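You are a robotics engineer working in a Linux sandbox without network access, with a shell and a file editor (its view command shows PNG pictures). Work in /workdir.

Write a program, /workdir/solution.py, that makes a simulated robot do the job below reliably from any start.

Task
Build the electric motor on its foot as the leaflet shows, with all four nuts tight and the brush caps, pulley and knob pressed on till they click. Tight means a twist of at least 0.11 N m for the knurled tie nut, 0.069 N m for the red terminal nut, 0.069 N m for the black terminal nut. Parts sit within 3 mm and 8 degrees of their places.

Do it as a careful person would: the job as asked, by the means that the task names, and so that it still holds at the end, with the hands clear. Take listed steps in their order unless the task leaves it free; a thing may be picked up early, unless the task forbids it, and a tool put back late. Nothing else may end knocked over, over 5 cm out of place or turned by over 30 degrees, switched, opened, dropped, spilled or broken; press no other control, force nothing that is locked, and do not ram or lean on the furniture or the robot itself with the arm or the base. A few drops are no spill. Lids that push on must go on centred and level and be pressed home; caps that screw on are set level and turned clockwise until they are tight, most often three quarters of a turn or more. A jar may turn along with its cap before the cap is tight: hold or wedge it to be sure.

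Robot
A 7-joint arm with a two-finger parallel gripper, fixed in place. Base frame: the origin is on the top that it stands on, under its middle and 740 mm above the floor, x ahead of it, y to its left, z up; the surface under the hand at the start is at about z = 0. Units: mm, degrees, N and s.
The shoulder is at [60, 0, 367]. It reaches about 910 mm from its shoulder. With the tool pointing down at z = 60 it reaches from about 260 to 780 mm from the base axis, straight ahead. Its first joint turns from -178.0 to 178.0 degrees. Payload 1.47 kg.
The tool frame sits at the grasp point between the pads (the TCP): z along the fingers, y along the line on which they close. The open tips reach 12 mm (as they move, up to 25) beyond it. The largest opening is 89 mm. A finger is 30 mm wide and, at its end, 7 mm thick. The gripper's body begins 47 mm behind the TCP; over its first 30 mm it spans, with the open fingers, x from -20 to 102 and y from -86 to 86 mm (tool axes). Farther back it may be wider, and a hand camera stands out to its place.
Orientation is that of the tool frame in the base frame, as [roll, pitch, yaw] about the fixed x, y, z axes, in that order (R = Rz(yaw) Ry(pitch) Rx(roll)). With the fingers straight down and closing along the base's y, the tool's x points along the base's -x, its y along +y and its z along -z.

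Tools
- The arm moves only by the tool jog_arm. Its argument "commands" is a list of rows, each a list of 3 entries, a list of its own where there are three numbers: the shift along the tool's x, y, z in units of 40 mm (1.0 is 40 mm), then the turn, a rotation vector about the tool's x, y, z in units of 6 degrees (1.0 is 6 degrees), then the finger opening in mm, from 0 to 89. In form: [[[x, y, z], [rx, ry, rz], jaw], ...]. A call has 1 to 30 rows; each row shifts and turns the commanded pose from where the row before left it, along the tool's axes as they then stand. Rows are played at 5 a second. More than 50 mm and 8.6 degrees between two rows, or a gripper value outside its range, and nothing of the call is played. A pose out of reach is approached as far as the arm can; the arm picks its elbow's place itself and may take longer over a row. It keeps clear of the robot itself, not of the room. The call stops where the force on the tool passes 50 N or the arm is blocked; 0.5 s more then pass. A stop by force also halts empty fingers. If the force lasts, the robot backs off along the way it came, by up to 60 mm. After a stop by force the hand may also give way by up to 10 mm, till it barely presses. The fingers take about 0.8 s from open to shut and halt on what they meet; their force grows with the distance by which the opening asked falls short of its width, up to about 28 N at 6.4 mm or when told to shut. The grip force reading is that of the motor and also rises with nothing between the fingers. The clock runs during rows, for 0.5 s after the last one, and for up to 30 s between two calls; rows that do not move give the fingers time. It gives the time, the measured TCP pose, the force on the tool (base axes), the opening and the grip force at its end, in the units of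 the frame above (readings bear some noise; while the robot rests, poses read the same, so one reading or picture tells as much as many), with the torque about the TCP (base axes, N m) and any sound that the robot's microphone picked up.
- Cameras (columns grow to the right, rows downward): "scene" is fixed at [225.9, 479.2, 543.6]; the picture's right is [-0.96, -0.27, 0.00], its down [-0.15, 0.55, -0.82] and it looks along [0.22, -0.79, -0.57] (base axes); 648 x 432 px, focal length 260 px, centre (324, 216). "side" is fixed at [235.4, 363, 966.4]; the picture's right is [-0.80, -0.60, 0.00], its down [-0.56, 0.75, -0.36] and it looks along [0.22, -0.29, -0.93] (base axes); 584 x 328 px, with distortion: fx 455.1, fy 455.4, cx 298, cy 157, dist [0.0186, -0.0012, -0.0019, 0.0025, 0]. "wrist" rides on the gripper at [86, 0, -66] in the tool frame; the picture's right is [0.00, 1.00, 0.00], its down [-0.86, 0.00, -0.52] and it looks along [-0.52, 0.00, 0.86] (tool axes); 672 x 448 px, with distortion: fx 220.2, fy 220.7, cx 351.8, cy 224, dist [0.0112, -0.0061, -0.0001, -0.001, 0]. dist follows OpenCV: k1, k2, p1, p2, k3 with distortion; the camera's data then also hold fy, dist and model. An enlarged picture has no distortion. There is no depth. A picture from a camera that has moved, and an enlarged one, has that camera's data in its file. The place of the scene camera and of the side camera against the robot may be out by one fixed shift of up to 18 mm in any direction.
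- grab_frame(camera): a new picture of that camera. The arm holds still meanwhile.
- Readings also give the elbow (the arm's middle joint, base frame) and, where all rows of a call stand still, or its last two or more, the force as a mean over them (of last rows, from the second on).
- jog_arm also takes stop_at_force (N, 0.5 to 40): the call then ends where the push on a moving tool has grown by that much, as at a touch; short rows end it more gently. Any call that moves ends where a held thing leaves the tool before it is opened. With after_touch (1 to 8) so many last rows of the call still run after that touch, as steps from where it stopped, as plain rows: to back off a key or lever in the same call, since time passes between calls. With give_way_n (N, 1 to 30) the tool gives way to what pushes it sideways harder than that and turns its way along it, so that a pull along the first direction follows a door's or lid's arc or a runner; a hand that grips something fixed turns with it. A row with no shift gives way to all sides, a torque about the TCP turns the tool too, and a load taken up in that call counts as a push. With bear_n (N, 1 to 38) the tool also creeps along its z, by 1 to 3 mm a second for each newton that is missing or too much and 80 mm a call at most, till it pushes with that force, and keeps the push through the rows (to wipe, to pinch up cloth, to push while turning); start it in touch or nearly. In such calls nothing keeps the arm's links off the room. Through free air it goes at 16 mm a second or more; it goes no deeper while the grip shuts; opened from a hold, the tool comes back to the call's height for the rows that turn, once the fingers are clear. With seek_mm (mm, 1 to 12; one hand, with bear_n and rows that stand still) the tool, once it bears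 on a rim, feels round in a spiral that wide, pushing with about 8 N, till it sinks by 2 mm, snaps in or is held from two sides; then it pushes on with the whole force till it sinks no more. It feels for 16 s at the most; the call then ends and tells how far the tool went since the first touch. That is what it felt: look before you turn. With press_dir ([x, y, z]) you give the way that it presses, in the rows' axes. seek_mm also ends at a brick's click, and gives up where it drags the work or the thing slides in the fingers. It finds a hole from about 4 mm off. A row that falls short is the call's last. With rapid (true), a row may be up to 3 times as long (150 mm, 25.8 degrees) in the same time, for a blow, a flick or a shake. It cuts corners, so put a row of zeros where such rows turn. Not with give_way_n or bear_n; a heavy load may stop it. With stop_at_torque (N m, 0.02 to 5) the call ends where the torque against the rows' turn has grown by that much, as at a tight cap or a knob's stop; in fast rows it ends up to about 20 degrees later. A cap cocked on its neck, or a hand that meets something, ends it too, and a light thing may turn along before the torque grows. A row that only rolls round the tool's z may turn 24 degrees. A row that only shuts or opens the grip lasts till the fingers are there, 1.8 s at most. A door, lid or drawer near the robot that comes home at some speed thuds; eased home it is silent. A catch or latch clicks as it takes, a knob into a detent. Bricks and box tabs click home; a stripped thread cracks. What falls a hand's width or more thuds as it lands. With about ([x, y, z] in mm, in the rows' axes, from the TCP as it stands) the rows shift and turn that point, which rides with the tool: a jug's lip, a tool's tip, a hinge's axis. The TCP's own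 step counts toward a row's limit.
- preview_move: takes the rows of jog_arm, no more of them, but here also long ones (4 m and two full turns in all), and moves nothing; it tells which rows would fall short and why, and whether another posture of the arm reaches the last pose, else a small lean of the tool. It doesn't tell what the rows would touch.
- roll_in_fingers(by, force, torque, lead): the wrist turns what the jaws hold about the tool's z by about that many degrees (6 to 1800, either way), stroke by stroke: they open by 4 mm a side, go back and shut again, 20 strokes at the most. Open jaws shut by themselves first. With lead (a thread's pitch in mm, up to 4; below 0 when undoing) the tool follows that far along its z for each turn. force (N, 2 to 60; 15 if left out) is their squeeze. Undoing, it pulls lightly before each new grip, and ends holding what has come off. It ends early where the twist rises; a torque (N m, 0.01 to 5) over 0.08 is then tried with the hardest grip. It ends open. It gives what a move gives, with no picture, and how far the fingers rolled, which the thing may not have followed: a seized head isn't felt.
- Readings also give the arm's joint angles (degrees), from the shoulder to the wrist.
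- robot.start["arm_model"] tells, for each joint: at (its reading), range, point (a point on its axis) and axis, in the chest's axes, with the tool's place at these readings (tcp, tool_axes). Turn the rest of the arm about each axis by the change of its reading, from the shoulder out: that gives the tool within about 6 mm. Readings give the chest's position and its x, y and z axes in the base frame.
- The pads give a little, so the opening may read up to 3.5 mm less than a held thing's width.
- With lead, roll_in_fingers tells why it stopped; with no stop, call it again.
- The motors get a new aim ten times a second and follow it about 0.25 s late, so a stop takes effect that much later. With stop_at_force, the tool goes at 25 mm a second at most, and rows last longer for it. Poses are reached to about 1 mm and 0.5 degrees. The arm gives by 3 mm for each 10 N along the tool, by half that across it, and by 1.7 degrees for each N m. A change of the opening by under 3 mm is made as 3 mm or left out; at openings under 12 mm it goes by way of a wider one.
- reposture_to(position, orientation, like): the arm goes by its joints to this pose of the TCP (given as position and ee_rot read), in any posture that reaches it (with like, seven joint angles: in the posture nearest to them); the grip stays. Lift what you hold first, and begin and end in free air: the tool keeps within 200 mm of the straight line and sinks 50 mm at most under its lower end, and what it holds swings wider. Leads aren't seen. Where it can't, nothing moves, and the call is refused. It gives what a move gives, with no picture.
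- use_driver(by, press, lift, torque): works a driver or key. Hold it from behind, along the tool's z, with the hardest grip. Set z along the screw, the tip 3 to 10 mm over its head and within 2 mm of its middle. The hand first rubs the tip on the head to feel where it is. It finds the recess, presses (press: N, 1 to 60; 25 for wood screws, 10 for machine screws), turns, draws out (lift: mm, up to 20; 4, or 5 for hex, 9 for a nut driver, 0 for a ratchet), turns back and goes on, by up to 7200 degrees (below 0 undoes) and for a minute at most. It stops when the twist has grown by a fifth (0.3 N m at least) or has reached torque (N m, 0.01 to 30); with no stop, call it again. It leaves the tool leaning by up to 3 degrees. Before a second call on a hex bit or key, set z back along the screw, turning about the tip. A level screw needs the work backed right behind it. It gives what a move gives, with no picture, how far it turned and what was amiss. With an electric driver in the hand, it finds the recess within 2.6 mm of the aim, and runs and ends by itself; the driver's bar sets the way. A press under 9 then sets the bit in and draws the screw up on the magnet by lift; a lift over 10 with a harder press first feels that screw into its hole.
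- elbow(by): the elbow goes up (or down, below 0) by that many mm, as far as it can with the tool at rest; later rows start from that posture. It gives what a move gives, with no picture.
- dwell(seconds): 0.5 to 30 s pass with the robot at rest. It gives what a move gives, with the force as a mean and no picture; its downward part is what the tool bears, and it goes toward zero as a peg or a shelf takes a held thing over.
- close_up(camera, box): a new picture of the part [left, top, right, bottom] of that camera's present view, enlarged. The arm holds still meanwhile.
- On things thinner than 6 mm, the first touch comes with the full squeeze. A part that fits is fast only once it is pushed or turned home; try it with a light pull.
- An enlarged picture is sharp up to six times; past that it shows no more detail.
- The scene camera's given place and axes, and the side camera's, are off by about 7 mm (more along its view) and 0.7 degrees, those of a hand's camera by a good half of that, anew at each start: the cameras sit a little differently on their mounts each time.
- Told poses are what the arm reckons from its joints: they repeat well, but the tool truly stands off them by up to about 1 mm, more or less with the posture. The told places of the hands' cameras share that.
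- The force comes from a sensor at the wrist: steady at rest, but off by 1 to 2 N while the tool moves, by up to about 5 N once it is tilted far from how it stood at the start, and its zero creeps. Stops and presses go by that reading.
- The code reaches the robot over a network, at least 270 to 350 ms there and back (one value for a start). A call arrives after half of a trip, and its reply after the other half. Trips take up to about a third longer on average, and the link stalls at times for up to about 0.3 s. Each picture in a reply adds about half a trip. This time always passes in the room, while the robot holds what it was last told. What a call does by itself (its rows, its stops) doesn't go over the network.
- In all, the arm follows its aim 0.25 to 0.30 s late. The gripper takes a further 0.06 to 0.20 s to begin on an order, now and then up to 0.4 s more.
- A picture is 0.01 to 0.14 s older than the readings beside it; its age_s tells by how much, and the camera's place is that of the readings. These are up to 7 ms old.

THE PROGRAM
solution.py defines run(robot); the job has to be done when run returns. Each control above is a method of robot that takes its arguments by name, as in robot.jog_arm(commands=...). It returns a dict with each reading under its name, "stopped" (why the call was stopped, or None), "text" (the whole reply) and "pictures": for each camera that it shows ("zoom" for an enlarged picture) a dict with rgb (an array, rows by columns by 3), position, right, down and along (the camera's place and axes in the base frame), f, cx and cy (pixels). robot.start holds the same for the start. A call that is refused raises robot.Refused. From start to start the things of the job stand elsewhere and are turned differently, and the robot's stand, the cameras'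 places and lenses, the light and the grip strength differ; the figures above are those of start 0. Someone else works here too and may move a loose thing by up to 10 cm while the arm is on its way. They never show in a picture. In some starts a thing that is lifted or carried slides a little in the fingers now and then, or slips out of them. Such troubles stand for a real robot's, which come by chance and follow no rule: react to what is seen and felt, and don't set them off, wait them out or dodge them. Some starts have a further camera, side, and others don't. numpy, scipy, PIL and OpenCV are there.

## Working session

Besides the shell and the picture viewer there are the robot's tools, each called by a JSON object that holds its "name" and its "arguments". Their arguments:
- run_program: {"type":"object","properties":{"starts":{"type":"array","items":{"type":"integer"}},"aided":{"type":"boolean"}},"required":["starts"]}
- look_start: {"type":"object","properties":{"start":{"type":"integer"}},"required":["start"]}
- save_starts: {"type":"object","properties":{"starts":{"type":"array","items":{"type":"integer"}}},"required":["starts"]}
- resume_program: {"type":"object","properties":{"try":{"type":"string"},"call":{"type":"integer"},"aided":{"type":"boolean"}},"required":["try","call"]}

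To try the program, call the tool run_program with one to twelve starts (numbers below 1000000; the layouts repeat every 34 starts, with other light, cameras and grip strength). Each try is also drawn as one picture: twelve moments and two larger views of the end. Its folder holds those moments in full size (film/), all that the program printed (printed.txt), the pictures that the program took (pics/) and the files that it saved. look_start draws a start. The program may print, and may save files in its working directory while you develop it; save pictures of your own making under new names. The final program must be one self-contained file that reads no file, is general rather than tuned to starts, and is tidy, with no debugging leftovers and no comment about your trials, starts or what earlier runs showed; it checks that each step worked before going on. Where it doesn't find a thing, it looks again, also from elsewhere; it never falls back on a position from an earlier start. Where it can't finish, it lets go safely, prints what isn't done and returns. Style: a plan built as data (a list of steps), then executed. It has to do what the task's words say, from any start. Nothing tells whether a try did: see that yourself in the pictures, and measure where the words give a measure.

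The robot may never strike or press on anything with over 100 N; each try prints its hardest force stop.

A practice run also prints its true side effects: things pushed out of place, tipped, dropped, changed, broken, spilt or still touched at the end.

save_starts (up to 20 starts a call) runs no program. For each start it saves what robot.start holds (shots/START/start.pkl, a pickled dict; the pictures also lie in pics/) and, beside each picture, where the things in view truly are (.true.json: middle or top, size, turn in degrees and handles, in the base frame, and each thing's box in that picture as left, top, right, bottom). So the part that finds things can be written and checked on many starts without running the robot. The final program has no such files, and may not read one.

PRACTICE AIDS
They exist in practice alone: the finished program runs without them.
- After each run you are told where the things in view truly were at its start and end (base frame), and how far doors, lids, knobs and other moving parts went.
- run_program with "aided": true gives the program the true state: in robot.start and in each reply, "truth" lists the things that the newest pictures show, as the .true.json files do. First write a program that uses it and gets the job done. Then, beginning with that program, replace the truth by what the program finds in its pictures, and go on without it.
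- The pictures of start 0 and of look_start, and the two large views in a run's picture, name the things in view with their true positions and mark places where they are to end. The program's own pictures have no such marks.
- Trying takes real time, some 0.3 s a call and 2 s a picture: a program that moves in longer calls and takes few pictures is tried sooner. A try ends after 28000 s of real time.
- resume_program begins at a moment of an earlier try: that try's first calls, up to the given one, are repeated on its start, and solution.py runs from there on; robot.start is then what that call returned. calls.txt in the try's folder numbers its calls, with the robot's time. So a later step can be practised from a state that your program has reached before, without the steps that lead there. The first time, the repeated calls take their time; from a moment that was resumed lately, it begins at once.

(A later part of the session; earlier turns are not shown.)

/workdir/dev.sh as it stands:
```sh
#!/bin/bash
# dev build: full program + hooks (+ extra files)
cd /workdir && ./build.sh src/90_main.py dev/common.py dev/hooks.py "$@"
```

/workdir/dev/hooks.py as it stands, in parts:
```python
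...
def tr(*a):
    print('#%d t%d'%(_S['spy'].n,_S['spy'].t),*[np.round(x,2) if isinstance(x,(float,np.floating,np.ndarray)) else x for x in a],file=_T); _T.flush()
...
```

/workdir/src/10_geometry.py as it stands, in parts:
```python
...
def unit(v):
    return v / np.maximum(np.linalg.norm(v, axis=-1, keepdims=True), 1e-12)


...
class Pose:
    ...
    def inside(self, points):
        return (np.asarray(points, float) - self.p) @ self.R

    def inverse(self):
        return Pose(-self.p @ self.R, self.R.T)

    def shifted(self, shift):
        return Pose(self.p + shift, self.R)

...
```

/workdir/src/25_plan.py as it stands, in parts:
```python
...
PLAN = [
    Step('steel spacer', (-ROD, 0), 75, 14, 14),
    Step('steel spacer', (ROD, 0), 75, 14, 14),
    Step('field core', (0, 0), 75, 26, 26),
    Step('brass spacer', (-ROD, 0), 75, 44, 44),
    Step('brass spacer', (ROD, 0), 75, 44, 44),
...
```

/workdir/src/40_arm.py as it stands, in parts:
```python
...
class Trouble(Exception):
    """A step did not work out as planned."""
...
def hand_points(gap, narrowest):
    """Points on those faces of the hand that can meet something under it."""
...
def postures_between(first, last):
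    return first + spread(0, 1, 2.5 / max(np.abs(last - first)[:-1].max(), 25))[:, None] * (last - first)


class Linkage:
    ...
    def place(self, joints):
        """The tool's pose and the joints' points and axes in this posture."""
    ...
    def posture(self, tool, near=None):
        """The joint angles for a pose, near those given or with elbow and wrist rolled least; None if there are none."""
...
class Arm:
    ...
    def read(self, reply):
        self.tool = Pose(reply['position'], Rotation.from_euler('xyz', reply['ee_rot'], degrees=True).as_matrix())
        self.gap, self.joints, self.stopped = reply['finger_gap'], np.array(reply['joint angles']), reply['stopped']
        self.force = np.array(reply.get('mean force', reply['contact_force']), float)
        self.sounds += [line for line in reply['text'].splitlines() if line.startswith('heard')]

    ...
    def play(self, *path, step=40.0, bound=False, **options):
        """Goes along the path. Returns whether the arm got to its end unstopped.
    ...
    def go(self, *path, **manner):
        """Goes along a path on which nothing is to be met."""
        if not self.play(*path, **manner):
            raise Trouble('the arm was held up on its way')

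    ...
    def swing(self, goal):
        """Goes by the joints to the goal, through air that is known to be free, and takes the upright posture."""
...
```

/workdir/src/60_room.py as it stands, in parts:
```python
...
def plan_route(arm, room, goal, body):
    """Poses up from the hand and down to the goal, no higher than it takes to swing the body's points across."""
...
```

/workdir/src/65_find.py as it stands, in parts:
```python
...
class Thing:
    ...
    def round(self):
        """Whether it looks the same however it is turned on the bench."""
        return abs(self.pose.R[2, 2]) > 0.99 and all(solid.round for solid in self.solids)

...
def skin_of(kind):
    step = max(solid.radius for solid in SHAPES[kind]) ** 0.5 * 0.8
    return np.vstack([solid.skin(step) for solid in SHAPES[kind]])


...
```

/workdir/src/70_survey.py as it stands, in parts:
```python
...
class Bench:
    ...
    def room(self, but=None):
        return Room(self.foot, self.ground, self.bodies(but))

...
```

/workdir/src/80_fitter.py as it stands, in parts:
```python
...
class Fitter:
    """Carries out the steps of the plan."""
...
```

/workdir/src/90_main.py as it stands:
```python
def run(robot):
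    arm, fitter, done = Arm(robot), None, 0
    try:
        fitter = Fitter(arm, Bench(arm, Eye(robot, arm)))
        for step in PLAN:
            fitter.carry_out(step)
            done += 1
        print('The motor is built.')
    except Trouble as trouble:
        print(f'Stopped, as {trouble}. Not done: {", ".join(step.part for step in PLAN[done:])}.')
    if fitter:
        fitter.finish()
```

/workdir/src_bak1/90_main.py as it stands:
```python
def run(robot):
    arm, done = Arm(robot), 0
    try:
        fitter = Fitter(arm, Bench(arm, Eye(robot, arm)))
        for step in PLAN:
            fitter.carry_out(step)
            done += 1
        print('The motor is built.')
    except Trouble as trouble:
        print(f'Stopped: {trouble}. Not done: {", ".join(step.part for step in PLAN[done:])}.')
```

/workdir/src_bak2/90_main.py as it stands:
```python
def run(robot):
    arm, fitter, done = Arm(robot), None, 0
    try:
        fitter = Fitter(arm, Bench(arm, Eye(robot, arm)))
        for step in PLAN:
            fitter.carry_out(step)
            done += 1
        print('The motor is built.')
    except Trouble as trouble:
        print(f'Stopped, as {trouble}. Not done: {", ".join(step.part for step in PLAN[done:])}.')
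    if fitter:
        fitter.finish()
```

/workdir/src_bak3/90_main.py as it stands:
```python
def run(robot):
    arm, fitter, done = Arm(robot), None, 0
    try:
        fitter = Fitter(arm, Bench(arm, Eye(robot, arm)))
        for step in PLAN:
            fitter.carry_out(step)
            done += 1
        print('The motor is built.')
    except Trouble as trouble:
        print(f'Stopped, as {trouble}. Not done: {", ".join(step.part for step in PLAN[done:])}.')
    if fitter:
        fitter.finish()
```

```bash
cd /workdir && cat > dev/x_slip.py <<'E'
# practice only: lets parts fall somewhere on their way, as a slip would
P_DROP=.5; NEAR=.55; SKIP_SCREW=True
_carry=Fitter.carry; _done=set()
def _carry2(f,pose):
    arm,b=f.arm,f.bench; i=_S['i']; R=np.random.default_rng(int(abs(b.foot.p[0]*1000))+i)
    if i in _done or R.random()>(P_DROP(i) if callable(P_DROP) else P_DROP): return _carry(f,pose)
    _done.add(i); goal=pose*f.in_hand.inverse(); load=f.in_hand(skin_of(f.held.kind))
    up,down=plan_route(arm,b.room(),goal,np.vstack([hand_points(round(arm.gap)+1,round(arm.gap)),load]))
    arm.go(*up[2::2],up[-1]); J=postures_between(arm.joints,f.linkage.posture(down[0]))
    path=[f.linkage.place(J[0]+s*(J[-1]-J[0]))[0] for s in np.linspace(0,1,60)]
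    d=np.array([np.linalg.norm((p.p-path[-1].p)[:2]) for p in path])
    k=int(np.argmin(abs(d-R.uniform(0,min(90,d[0]) if R.random()<NEAR else d[0])))); k=min(k,58)
    arm.swing(path[k]); way=unit(path[-1].p-path[k].p)*min(R.uniform(5,40),d[k])
    rows,g=arm.rows([arm.aim.shifted(way)],max(np.linalg.norm(way)/4,.1)); w=arm.gap
    for r in rows: r[2]=min(w+25,89)
    arm.read(arm.robot.jog_arm(commands=rows)); arm.aim=arm.tool; arm.play(max(w-8,0),None,None)
    tr('SAB drop',f.held.kind,b.foot.inside((arm.tool*f.in_hand).p).round())
    raise Trouble('the arm was held up on its way')
Fitter.carry=_carry2
_co=Fitter.carry_out
def _co2(f,step): _S['i']=PLAN.index(step); _co(f,step)
Fitter.carry_out=_co2
if SKIP_SCREW: Fitter.screw=lambda f,step,nut:None
E
./dev.sh dev/x_slip.py
```

```text
2199 solution.py
```

{"name": "run_program", "arguments": {"starts": [138,141,144,147,150,153,160,163]}}

```text
start 138: the program ran to its end; ended at 6478 s after 3562 calls; force stops 0; side effects: none; picture: runs/040_start138/film.png
truly, at the start (base frame, mm): steel spacer middle [447.0, -184.0, 6.0], turned 116.0 degrees; brass spacer middle [481.0, -41.0, 8.0], turned 37.0 degrees; steel spacer middle [405.0, 184.0, 6.0], turned -145.0 degrees; brass spacer middle [611.0, -248.0, 8.0], turned -89.0 degrees; field core middle [584.0, 10.0, 9.0], turned 42.0 degrees; field coil middle [390.0, -144.0, 22.0], turned 152.0 degrees; motor armature middle [378.0, 21.0, 43.0], turned -22.0 degrees; brush plate middle [746.0, -277.0, 15.0], turned -31.0 degrees; carbon brush middle [495.0, 117.0, 16.0], turned -47.0 degrees; carbon brush middle [521.0, 89.0, 16.0], turned -47.0 degrees; copper switch wheel middle [633.0, -94.0, 6.0], turned -168.0 degrees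; knurled tie nut middle [706.0, -355.0, 5.0], turned 130.0 degrees; knurled tie nut middle [431.0, -397.0, 5.0], turned 66.0 degrees; brush cap middle [705.0, -195.0, 8.0], turned 116.0 degrees; brush cap middle [800.0, -171.0, 8.0], turned 125.0 degrees; teal motor pulley middle [599.0, -423.0, 7.0], turned 77.0 degrees
truly, at the end (base frame, mm): steel spacer middle [534.0, -114.0, 20.0], turned 135.0 degrees; brass spacer middle [594.0, -173.0, 52.0], turned 45.0 degrees; steel spacer middle [594.0, -173.0, 20.0], turned 175.0 degrees; brass spacer middle [534.0, -114.0, 52.0], turned -135.0 degrees; field core middle [573.0, -134.0, 35.0], turned -45.0 degrees; field coil middle [593.0, -114.0, 36.0], turned 135.0 degrees; motor armature middle [563.0, -143.0, 59.0], turned -42.0 degrees; brush plate middle [564.0, -144.0, 66.0], turned -45.0 degrees; copper switch wheel middle [471.0, -243.0, 6.0], turned -26.0 degrees; knurled tie nut middle [534.0, -114.0, 73.0], turned 163.0 degrees; knurled tie nut middle [593.0, -173.0, 73.0], turned 96.0 degrees; brush cap middle [573.0, -134.0, 74.0], turned 176.0 degrees; brush cap middle [555.0, -153.0, 74.0], turned 2.0 degrees; teal motor pulley middle [563.0, -143.0, 99.0], turned 97.0 degrees; cream switch knob middle [352.0, -184.0, 7.0], turned -136.0 degrees; red terminal nut middle [486.0, -139.0, 30.0], turned 177.0 degrees
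The steel spacer: the arm was held up on its way.
The steel spacer: it is not to be seen.
The steel spacer: there is no room to take it.
The brass spacer: the arm was held up on its way.
The brass spacer: the fingers met something.
The tie nut: the arm was held up on its way.
The carbon brush: the arm was held up on its way.
The carbon brush: the arm was held up on its way.
The brush cap: it does not click.
The brush cap: the arm was held up on its way.
The brush cap: it does not go on.
The black nut: the arm was held up on its way.
The switch wheel: the arm was held up on its way.
The switch wheel: it is not to be seen.
The switch wheel: the fingers met something.
The switch wheel: it is not to be seen.
The switch wheel: it is not to be seen.
The switch wheel: the fingers met something.
The switch wheel: the fingers met something.
The switch wheel: it is not to be seen.
The switch wheel: the fingers met something.
The switch wheel: the fingers met something.
The switch wheel: the fingers met something.
The switch wheel: the fingers met something.
Stopped, as the switch wheel could not be fitted. Not done: switch wheel, switch knob.

start 141: the program ran to its end; ended at 2911 s after 1466 calls; force stops 0; side effects: none; picture: runs/040_start141/film.png
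truly, at the start (base frame, mm): steel spacer middle [630.0, 84.0, 6.0], turned 174.0 degrees; brass spacer middle [402.0, 153.0, 8.0], turned 82.0 degrees; steel spacer middle [565.0, 380.0, 6.0], turned -178.0 degrees; brass spacer middle [629.0, 274.0, 8.0], turned 56.0 degrees; field core middle [536.0, 224.0, 9.0], turned -132.0 degrees; field coil middle [406.0, 273.0, 22.0], turned -6.0 degrees; motor armature middle [653.0, 318.0, 43.0], turned -123.0 degrees; brush plate middle [367.0, -82.0, 15.0], turned -128.0 degrees; copper switch wheel middle [469.0, -123.0, 6.0], turned 9.0 degrees; knurled tie nut middle [277.0, -54.0, 5.0], turned 171.0 degrees; knurled tie nut middle [282.0, -129.0, 5.0], turned -90.0 degrees; brush cap middle [377.0, 58.0, 8.0], turned 166.0 degrees; brush cap middle [166.0, -8.0, 8.0], turned 4.0 degrees; teal motor pulley middle [361.0, 179.0, 7.0], turned -128.0 degrees; cream switch knob middle [616.0, 433.0, 7.0], turned -26.0 degrees; red terminal nut middle [264.0, 27.0, 6.0], turned 1.0 degrees
truly, at the end (base frame, mm): steel spacer middle [523.0, 103.0, 20.0], turned -69.0 degrees; brass spacer middle [523.0, 103.0, 52.0], turned 52.0 degrees; steel spacer middle [464.0, 43.0, 20.0], turned 121.0 degrees; brass spacer middle [463.0, 43.0, 52.0], turned 14.0 degrees; field core middle [502.0, 63.0, 35.0], turned -135.0 degrees; field coil middle [522.0, 44.0, 36.0], turned -135.0 degrees; motor armature middle [493.0, 73.0, 59.0], turned -143.0 degrees; brush plate middle [493.0, 73.0, 66.0], turned -135.0 degrees; carbon brush middle [734.0, 172.0, 16.0], turned -137.0 degrees; carbon brush middle [510.0, 53.0, 47.0], turned -40.0 degrees; copper switch wheel middle [469.0, -123.0, 6.0], turned 9.0 degrees; knurled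 tie nut middle [523.0, 102.0, 73.0], turned -158.0 degrees; knurled tie nut middle [463.0, 43.0, 73.0], turned -50.0 degrees; brush cap middle [377.0, 58.0, 8.0], turned 166.0 degrees; brush cap middle [166.0, -8.0, 8.0], turned 4.0 degrees; teal motor pulley middle [361.0, 179.0, 7.0], turned -128.0 degrees
The steel spacer: the arm was held up on its way.
The steel spacer: the arm was held up on its way.
The steel spacer: it is not to be seen.
The steel spacer: it slipped out of the fingers.
The field coil: the arm was held up on its way.
The armature: the arm was held up on its way.
The brush plate: the arm was held up on its way.
The carbon brush: the arm was held up on its way.
The carbon brush: there is no room to take it.
The carbon brush: there is no room to take it.
The carbon brush: there is no room to take it.
The carbon brush: there is no room to take it.
The carbon brush: there is no room to take it.
The carbon brush: there is no room to take it.
The carbon brush: there is no room to take it.
The carbon brush: there is no room to take it.
The carbon brush: there is no room to take it.
The carbon brush: there is no room to take it.
The carbon brush: there is no room to take it.
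Stopped, as the carbon brush could not be fitted. Not done: carbon brush, carbon brush, brush cap, brush cap, pulley, black nut, red nut, switch wheel, switch knob.

start 144: the program ran to its end; ended at 6019 s after 2751 calls; force stops 0; side effects: none; picture: runs/040_start144/film.png
truly, at the start (base frame, mm): steel spacer middle [444.0, 352.0, 6.0], turned 75.0 degrees; brass spacer middle [399.0, 179.0, 8.0], turned -150.0 degrees; steel spacer middle [139.0, 297.0, 6.0], turned 91.0 degrees; brass spacer middle [377.0, 109.0, 8.0], turned 20.0 degrees; field core middle [318.0, 234.0, 9.0], turned -1.0 degrees; field coil middle [243.0, 68.0, 22.0], turned -102.0 degrees; motor armature middle [273.0, 482.0, 43.0], turned 47.0 degrees; brush plate middle [662.0, 333.0, 15.0], turned 3.0 degrees; copper switch wheel middle [747.0, 202.0, 6.0], turned 22.0 degrees; knurled tie nut middle [731.0, 29.0, 5.0], turned 168.0 degrees; knurled tie nut middle [781.0, 320.0, 5.0], turned -18.0 degrees; brush cap middle [480.0, 160.0, 8.0], turned -151.0 degrees; brush cap middle [558.0, 333.0, 8.0], turned 89.0 degrees; teal motor pulley middle [394.0, 320.0, 7.0], turned 71.0 degrees; cream switch knob middle [416.0, 92.0, 7.0], turned 122.0 degrees; red terminal nut middle [661.0, 180.0, 6.0], turned -12.0 degrees
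truly, at the end (base frame, mm): steel spacer middle [458.0, 247.0, 20.0], turned 128.0 degrees; brass spacer middle [458.0, 247.0, 52.0], turned -79.0 degrees; steel spacer middle [542.0, 247.0, 20.0], turned 27.0 degrees; brass spacer middle [542.0, 247.0, 52.0], turned 79.0 degrees; field core middle [500.0, 260.0, 35.0], turned 0.0 degrees; field coil middle [500.0, 288.0, 36.0], turned 180.0 degrees; motor armature middle [488.0, 237.0, 63.0], turned 81.0 degrees; brush plate middle [504.0, 264.0, 66.0], turned -4.0 degrees; copper switch wheel middle [747.0, 202.0, 6.0], turned 22.0 degrees; knurled tie nut middle [731.0, 29.0, 5.0], turned 168.0 degrees; knurled tie nut middle [781.0, 320.0, 5.0], turned -18.0 degrees; brush cap middle [480.0, 160.0, 8.0], turned -151.0 degrees; brush cap middle [558.0, 333.0, 8.0], turned 89.0 degrees; teal motor pulley middle [394.0, 320.0, 7.0], turned 71.0 degrees; cream switch knob middle [416.0, 92.0, 7.0], turned 122.0 degrees; red terminal nut middle [661.0, 180.0, 6.0], turned -12.0 degrees
The steel spacer: the arm was held up on its way.
The steel spacer: the arm was held up on its way.
The brass spacer: the arm was held up on its way.
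The brass spacer: the arm was held up on its way.
The field coil: the arm was held up on its way.
The armature: the arm was held up on its way.
The armature: there is no room to take it.
The armature: it is not to be seen.
The armature: there is no room to take it.
The armature: there is no room to take it.
The armature: there is no room to take it.
The armature: it is not to be seen.
The armature: it is not to be seen.
The armature: it is not to be seen.
The brush plate: it does not go on.
The brush plate: it does not go on.
The brush plate: it does not go on.
The brush plate: it does not go on.
The brush plate: it does not go on.
The brush plate: it does not go on.
The brush plate: it does not go on.
The brush plate: it does not go on.
The brush plate: it slipped out of the fingers.
The brush plate: it does not go on.
The brush plate: it slipped out of the fingers.
The brush plate: it is not to be seen.
Stopped, as the brush plate could not be fitted. Not done: brush plate, tie nut, tie nut, carbon brush, carbon brush, brush cap, brush cap, pulley, black nut, red nut, switch wheel, switch knob.

start 147: the program ran to its end; ended at 1529 s after 864 calls; force stops 0; side effects: none; picture: runs/040_start147/film.png
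truly, at the start (base frame, mm): steel spacer middle [259.0, 315.0, 6.0], turned -150.0 degrees; brass spacer middle [220.0, 274.0, 8.0], turned 68.0 degrees; steel spacer middle [366.0, 264.0, 6.0], turned -91.0 degrees; brass spacer middle [231.0, 58.0, 8.0], turned 88.0 degrees; field core middle [471.0, 418.0, 9.0], turned -12.0 degrees; field coil middle [445.0, 161.0, 22.0], turned -59.0 degrees; motor armature middle [317.0, 289.0, 43.0], turned -162.0 degrees; brush plate middle [695.0, 367.0, 15.0], turned -12.0 degrees; carbon brush middle [329.0, 362.0, 16.0], turned 18.0 degrees; carbon brush middle [366.0, 374.0, 16.0], turned 18.0 degrees; copper switch wheel middle [537.0, 197.0, 6.0], turned -66.0 degrees; knurled tie nut middle [600.0, 371.0, 5.0], turned -146.0 degrees; knurled tie nut middle [686.0, 197.0, 5.0], turned 157.0 degrees; brush cap middle [368.0, 220.0, 8.0], turned 174.0 degrees; brush cap middle [647.0, 48.0, 8.0], turned -92.0 degrees; teal motor pulley middle [598.0, 445.0, 7.0], turned -175.0 degrees
truly, at the end (base frame, mm): steel spacer middle [543.0, 297.0, 20.0], turned 169.0 degrees; brass spacer middle [158.0, 457.0, 7.0], turned 166.0 degrees; steel spacer middle [458.0, 297.0, 20.0], turned 169.0 degrees; brass spacer middle [231.0, 58.0, 8.0], turned 88.0 degrees; field core middle [500.0, 310.0, 35.0], turned 0.0 degrees; field coil middle [445.0, 161.0, 22.0], turned -59.0 degrees; motor armature middle [323.0, 321.0, 37.0], turned -164.0 degrees; brush plate middle [695.0, 367.0, 15.0], turned -12.0 degrees; carbon brush middle [329.0, 362.0, 16.0], turned 18.0 degrees; carbon brush middle [366.0, 374.0, 16.0], turned 18.0 degrees; copper switch wheel middle [537.0, 197.0, 6.0], turned -66.0 degrees; knurled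 tie nut middle [600.0, 371.0, 5.0], turned -146.0 degrees; knurled tie nut middle [686.0, 197.0, 5.0], turned 157.0 degrees; brush cap middle [368.0, 220.0, 8.0], turned 174.0 degrees; brush cap middle [647.0, 48.0, 8.0], turned -92.0 degrees; teal motor pulley middle [598.0, 445.0, 7.0], turned -175.0 degrees
The steel spacer: the arm was held up on its way.
The field core: the arm was held up on its way.
The brass spacer: the arm was held up on its way.
The brass spacer: the fingers did not close on it.
The brass spacer: the fingers did not close on it.
The brass spacer: the fingers did not close on it.
The brass spacer: the fingers did not close on it.
The brass spacer: the fingers did not close on it.
The brass spacer: the fingers did not close on it.
The brass spacer: the fingers did not close on it.
The brass spacer: the fingers did not close on it.
The brass spacer: the fingers did not close on it.
The brass spacer: the fingers did not close on it.
The brass spacer: the fingers did not close on it.
Stopped, as the brass spacer could not be fitted. Not done: brass spacer, brass spacer, field coil, armature, brush plate, tie nut, tie nut, carbon brush, carbon brush, brush cap, brush cap, pulley, black nut, red nut, switch wheel, switch knob.

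start 150: the program ran to its end; ended at 6048 s after 3617 calls; force stops 0; side effects: none; picture: runs/040_start150/film.png
truly, at the start (base frame, mm): steel spacer middle [403.0, 373.0, 6.0], turned 171.0 degrees; brass spacer middle [101.0, 403.0, 8.0], turned -40.0 degrees; steel spacer middle [561.0, 192.0, 6.0], turned -175.0 degrees; brass spacer middle [380.0, 157.0, 8.0], turned 79.0 degrees; field core middle [299.0, 325.0, 9.0], turned -155.0 degrees; field coil middle [52.0, 274.0, 22.0], turned 140.0 degrees; motor armature middle [112.0, 465.0, 43.0], turned -139.0 degrees; brush plate middle [675.0, 294.0, 15.0], turned -8.0 degrees; carbon brush middle [303.0, 445.0, 16.0], turned 12.0 degrees; carbon brush middle [340.0, 453.0, 16.0], turned 12.0 degrees; copper switch wheel middle [686.0, 46.0, 6.0], turned 169.0 degrees; knurled tie nut middle [647.0, 408.0, 5.0], turned -179.0 degrees; knurled tie nut middle [558.0, 450.0, 5.0], turned -106.0 degrees; brush cap middle [558.0, 88.0, 8.0], turned 175.0 degrees; brush cap middle [624.0, 196.0, 8.0], turned -159.0 degrees; teal motor pulley middle [436.0, 106.0, 7.0], turned -78.0 degrees
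truly, at the end (base frame, mm): steel spacer middle [408.0, 297.0, 20.0], turned 90.0 degrees; brass spacer middle [493.0, 297.0, 52.0], turned -145.0 degrees; steel spacer middle [493.0, 297.0, 20.0], turned -165.0 degrees; brass spacer middle [408.0, 297.0, 52.0], turned 54.0 degrees; field core middle [450.0, 310.0, 35.0], turned 0.0 degrees; field coil middle [450.0, 338.0, 36.0], turned -180.0 degrees; motor armature middle [450.0, 297.0, 59.0], turned -169.0 degrees; brush plate middle [450.0, 297.0, 66.0], turned 0.0 degrees; copper switch wheel middle [686.0, 46.0, 6.0], turned 169.0 degrees; knurled tie nut middle [492.0, 297.0, 73.0], turned -153.0 degrees; knurled tie nut middle [408.0, 297.0, 73.0], turned -6.0 degrees; brush cap middle [450.0, 284.0, 74.0], turned -114.0 degrees; brush cap middle [450.0, 310.0, 74.0], turned -98.0 degrees; teal motor pulley middle [450.0, 297.0, 99.0], turned -57.0 degrees; cream switch knob middle [326.0, 110.0, 7.0], turned -54.0 degrees; red terminal nut middle [439.0, 247.0, 42.0], turned -117.0 degrees
The steel spacer: the arm was held up on its way.
The steel spacer: the arm was held up on its way.
The steel spacer: it is not to be seen.
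The brass spacer: the arm was held up on its way.
The brass spacer: the arm was held up on its way.
The brass spacer: the arm was held up on its way.
The field coil: the arm was held up on its way.
The field coil: the arm was held up on its way.
The armature: the arm was held up on its way.
The brush plate: the arm was held up on its way.
The tie nut: the arm was held up on its way.
The carbon brush: the arm was held up on its way.
The brush cap: the arm was held up on its way.
The brush cap: it does not click.
The black nut: the arm was held up on its way.
The red nut: the arm was held up on its way.
The red nut: there is no room to take it.
The red nut: there is no room to take it.
The red nut: it is not to be seen.
The red nut: it is not to be seen.
The red nut: it is not to be seen.
The red nut: it is not to be seen.
The red nut: it is not to be seen.
The red nut: there is no room to take it.
The red nut: it is not to be seen.
The red nut: there is no room to take it.
The red nut: it is not to be seen.
Stopped, as the red nut could not be fitted. Not done: red nut, switch wheel, switch knob.

start 153: the program ran to its end; ended at 3895 s after 2525 calls; force stops 0; side effects: none; picture: runs/040_start153/film.png
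truly, at the start (base frame, mm): steel spacer middle [539.0, 413.0, 6.0], turned -66.0 degrees; brass spacer middle [642.0, 115.0, 8.0], turned 91.0 degrees; steel spacer middle [490.0, 31.0, 6.0], turned -16.0 degrees; brass spacer middle [666.0, 387.0, 8.0], turned -157.0 degrees; field core middle [631.0, 244.0, 9.0], turned -158.0 degrees; field coil middle [521.0, 279.0, 22.0], turned 132.0 degrees; motor armature middle [796.0, 285.0, 43.0], turned 142.0 degrees; brush plate middle [321.0, 43.0, 15.0], turned -109.0 degrees; copper switch wheel middle [195.0, 32.0, 6.0], turned 66.0 degrees; knurled tie nut middle [393.0, -92.0, 5.0], turned -83.0 degrees; knurled tie nut middle [548.0, 23.0, 5.0], turned -180.0 degrees; brush cap middle [383.0, 355.0, 8.0], turned 109.0 degrees; brush cap middle [467.0, -28.0, 8.0], turned 40.0 degrees; teal motor pulley middle [380.0, -172.0, 7.0], turned 31.0 degrees; cream switch knob middle [468.0, 243.0, 7.0], turned -167.0 degrees; red terminal nut middle [226.0, -25.0, 6.0], turned -173.0 degrees
truly, at the end (base frame, mm): steel spacer middle [464.0, 114.0, 20.0], turned -96.0 degrees; brass spacer middle [523.0, 173.0, 52.0], turned 112.0 degrees; steel spacer middle [523.0, 173.0, 20.0], turned 78.0 degrees; brass spacer middle [493.0, 133.0, 31.0], turned 100.0 degrees; field core middle [503.0, 134.0, 35.0], turned -135.0 degrees; field coil middle [521.0, 279.0, 22.0], turned 132.0 degrees; motor armature middle [796.0, 285.0, 43.0], turned 142.0 degrees; brush plate middle [321.0, 43.0, 15.0], turned -109.0 degrees; carbon brush middle [742.0, 214.0, 16.0], turned -114.0 degrees; carbon brush middle [727.0, 179.0, 16.0], turned -114.0 degrees; copper switch wheel middle [195.0, 32.0, 6.0], turned 66.0 degrees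; knurled tie nut middle [393.0, -92.0, 5.0], turned -83.0 degrees; knurled tie nut middle [548.0, 23.0, 5.0], turned -180.0 degrees; brush cap middle [383.0, 355.0, 8.0], turned 109.0 degrees; brush cap middle [467.0, -28.0, 8.0], turned 40.0 degrees; teal motor pulley middle [380.0, -172.0, 7.0], turned 31.0 degrees
The steel spacer: the arm was held up on its way.
The brass spacer: the arm was held up on its way.
The brass spacer: the arm was held up on its way.
The brass spacer: it is not where it was.
The brass spacer: it is not to be seen.
The brass spacer: it is not to be seen.
The brass spacer: it is not to be seen.
The brass spacer: it is not to be seen.
The brass spacer: it is not to be seen.
The brass spacer: it is not to be seen.
The brass spacer: it is not to be seen.
The brass spacer: it is not to be seen.
The brass spacer: it is not to be seen.
The brass spacer: it is not to be seen.
Stopped, as the brass spacer could not be fitted. Not done: brass spacer, field coil, armature, brush plate, tie nut, tie nut, carbon brush, carbon brush, brush cap, brush cap, pulley, black nut, red nut, switch wheel, switch knob.

start 160: the program ran to its end; ended at 1475 s after 743 calls; force stops 0; side effects: none; picture: runs/040_start160/film.png
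truly, at the start (base frame, mm): steel spacer middle [229.0, 88.0, 6.0], turned 26.0 degrees; brass spacer middle [214.0, 468.0, 8.0], turned 0.0 degrees; steel spacer middle [318.0, 406.0, 6.0], turned 167.0 degrees; brass spacer middle [410.0, 468.0, 8.0], turned -73.0 degrees; field core middle [233.0, 335.0, 9.0], turned -1.0 degrees; field coil middle [259.0, 197.0, 22.0], turned -118.0 degrees; motor armature middle [378.0, 196.0, 43.0], turned 14.0 degrees; brush plate middle [678.0, 257.0, 15.0], turned 13.0 degrees; carbon brush middle [238.0, 414.0, 16.0], turned 5.0 degrees; carbon brush middle [275.0, 418.0, 16.0], turned 5.0 degrees; copper switch wheel middle [574.0, 120.0, 6.0], turned -22.0 degrees; knurled tie nut middle [434.0, 213.0, 5.0], turned -120.0 degrees; knurled tie nut middle [629.0, 415.0, 5.0], turned -156.0 degrees; brush cap middle [478.0, 462.0, 8.0], turned -97.0 degrees; brush cap middle [469.0, 409.0, 8.0], turned 95.0 degrees; teal motor pulley middle [337.0, 258.0, 7.0], turned -12.0 degrees
truly, at the end (base frame, mm): steel spacer middle [492.0, 297.0, 20.0], turned 26.0 degrees; brass spacer middle [492.0, 297.0, 52.0], turned -79.0 degrees; steel spacer middle [408.0, 297.0, 20.0], turned -153.0 degrees; brass spacer middle [408.0, 297.0, 52.0], turned 17.0 degrees; field core middle [450.0, 310.0, 35.0], turned 0.0 degrees; field coil middle [450.0, 338.0, 36.0], turned 0.0 degrees; motor armature middle [450.0, 297.0, 59.0], turned 24.0 degrees; brush plate middle [450.0, 297.0, 66.0], turned 0.0 degrees; carbon brush middle [501.0, 272.0, 17.0], turned -47.0 degrees; carbon brush middle [451.0, 310.0, 68.0], turned 34.0 degrees; copper switch wheel middle [574.0, 120.0, 6.0], turned -22.0 degrees; knurled tie nut middle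 [408.0, 297.0, 73.0], turned -1.0 degrees; knurled tie nut middle [492.0, 297.0, 73.0], turned -160.0 degrees; brush cap middle [478.0, 462.0, 8.0], turned -97.0 degrees; brush cap middle [469.0, 409.0, 8.0], turned 95.0 degrees; teal motor pulley middle [337.0, 258.0, 7.0], turned -12.0 degrees
The tie nut: the arm was held up on its way.
The carbon brush: the arm was held up on its way.
The carbon brush: there is no room to take it.
The carbon brush: there is no room to take it.
The carbon brush: there is no room to take it.
The carbon brush: there is no room to take it.
The carbon brush: there is no room to take it.
The carbon brush: there is no room to take it.
The carbon brush: there is no room to take it.
The carbon brush: there is no room to take it.
The carbon brush: there is no room to take it.
The carbon brush: there is no room to take it.
The carbon brush: there is no room to take it.
Stopped, as the carbon brush could not be fitted. Not done: carbon brush, brush cap, brush cap, pulley, black nut, red nut, switch wheel, switch knob.

start 163: the program ran to its end; ended at 6436 s after 3068 calls; force stops 0; side effects: none; picture: runs/040_start163/film.png
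truly, at the start (base frame, mm): steel spacer middle [287.0, -575.0, 6.0], turned -17.0 degrees; brass spacer middle [142.0, -236.0, 8.0], turned -98.0 degrees; steel spacer middle [421.0, -423.0, 6.0], turned -107.0 degrees; brass spacer middle [191.0, -425.0, 8.0], turned 158.0 degrees; field core middle [319.0, -250.0, 9.0], turned 74.0 degrees; field coil middle [77.0, -310.0, 22.0], turned 136.0 degrees; motor armature middle [203.0, -170.0, 43.0], turned 40.0 degrees; brush plate middle [373.0, -655.0, 15.0], turned -111.0 degrees; copper switch wheel middle [205.0, -698.0, 6.0], turned 156.0 degrees; knurled tie nut middle [259.0, -768.0, 5.0], turned 97.0 degrees; knurled tie nut middle [137.0, -428.0, 5.0], turned -173.0 degrees; brush cap middle [71.0, -493.0, 8.0], turned -15.0 degrees; brush cap middle [454.0, -714.0, 8.0], turned -154.0 degrees; teal motor pulley middle [392.0, -512.0, 7.0], turned 24.0 degrees; cream switch knob middle [94.0, -191.0, 7.0], turned -166.0 degrees; red terminal nut middle [199.0, -473.0, 6.0], turned 93.0 degrees
truly, at the end (base frame, mm): steel spacer middle [297.0, -408.0, 20.0], turned 13.0 degrees; brass spacer middle [297.0, -492.0, 52.0], turned -90.0 degrees; steel spacer middle [297.0, -492.0, 20.0], turned 166.0 degrees; brass spacer middle [297.0, -408.0, 52.0], turned 108.0 degrees; field core middle [310.0, -450.0, 35.0], turned -90.0 degrees; field coil middle [338.0, -450.0, 36.0], turned 90.0 degrees; motor armature middle [299.0, -464.0, 64.0], turned 31.0 degrees; brush plate middle [373.0, -655.0, 15.0], turned -111.0 degrees; carbon brush middle [412.0, -209.0, 16.0], turned -95.0 degrees; carbon brush middle [409.0, -247.0, 16.0], turned -95.0 degrees; copper switch wheel middle [205.0, -698.0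, 6.0], turned 156.0 degrees; knurled tie nut middle [259.0, -768.0, 5.0], turned 97.0 degrees; knurled tie nut middle [130.0, -427.0, 5.0], turned -174.0 degrees; brush cap middle [71.0, -493.0, 8.0], turned -15.0 degrees; brush cap middle [454.0, -714.0, 8.0], turned -154.0 degrees; teal motor pulley middle [392.0, -512.0, 7.0], turned 24.0 degrees
The steel spacer: the arm was held up on its way.
The field coil: the arm was held up on its way.
The armature: the arm was held up on its way.
The armature: it is not to be seen.
The armature: there is no room to take it.
The armature: it is not to be seen.
The armature: there is no room to take it.
The armature: there is no room to take it.
The armature: there is no room to take it.
The armature: it is not to be seen.
The armature: it is not to be seen.
The armature: it is not to be seen.
The armature: it is not to be seen.
The armature: it is not to be seen.
Stopped, as the armature could not be fitted. Not done: armature, brush plate, tie nut, tie nut, carbon brush, carbon brush, brush cap, brush cap, pulley, black nut, red nut, switch wheel, switch knob.
```

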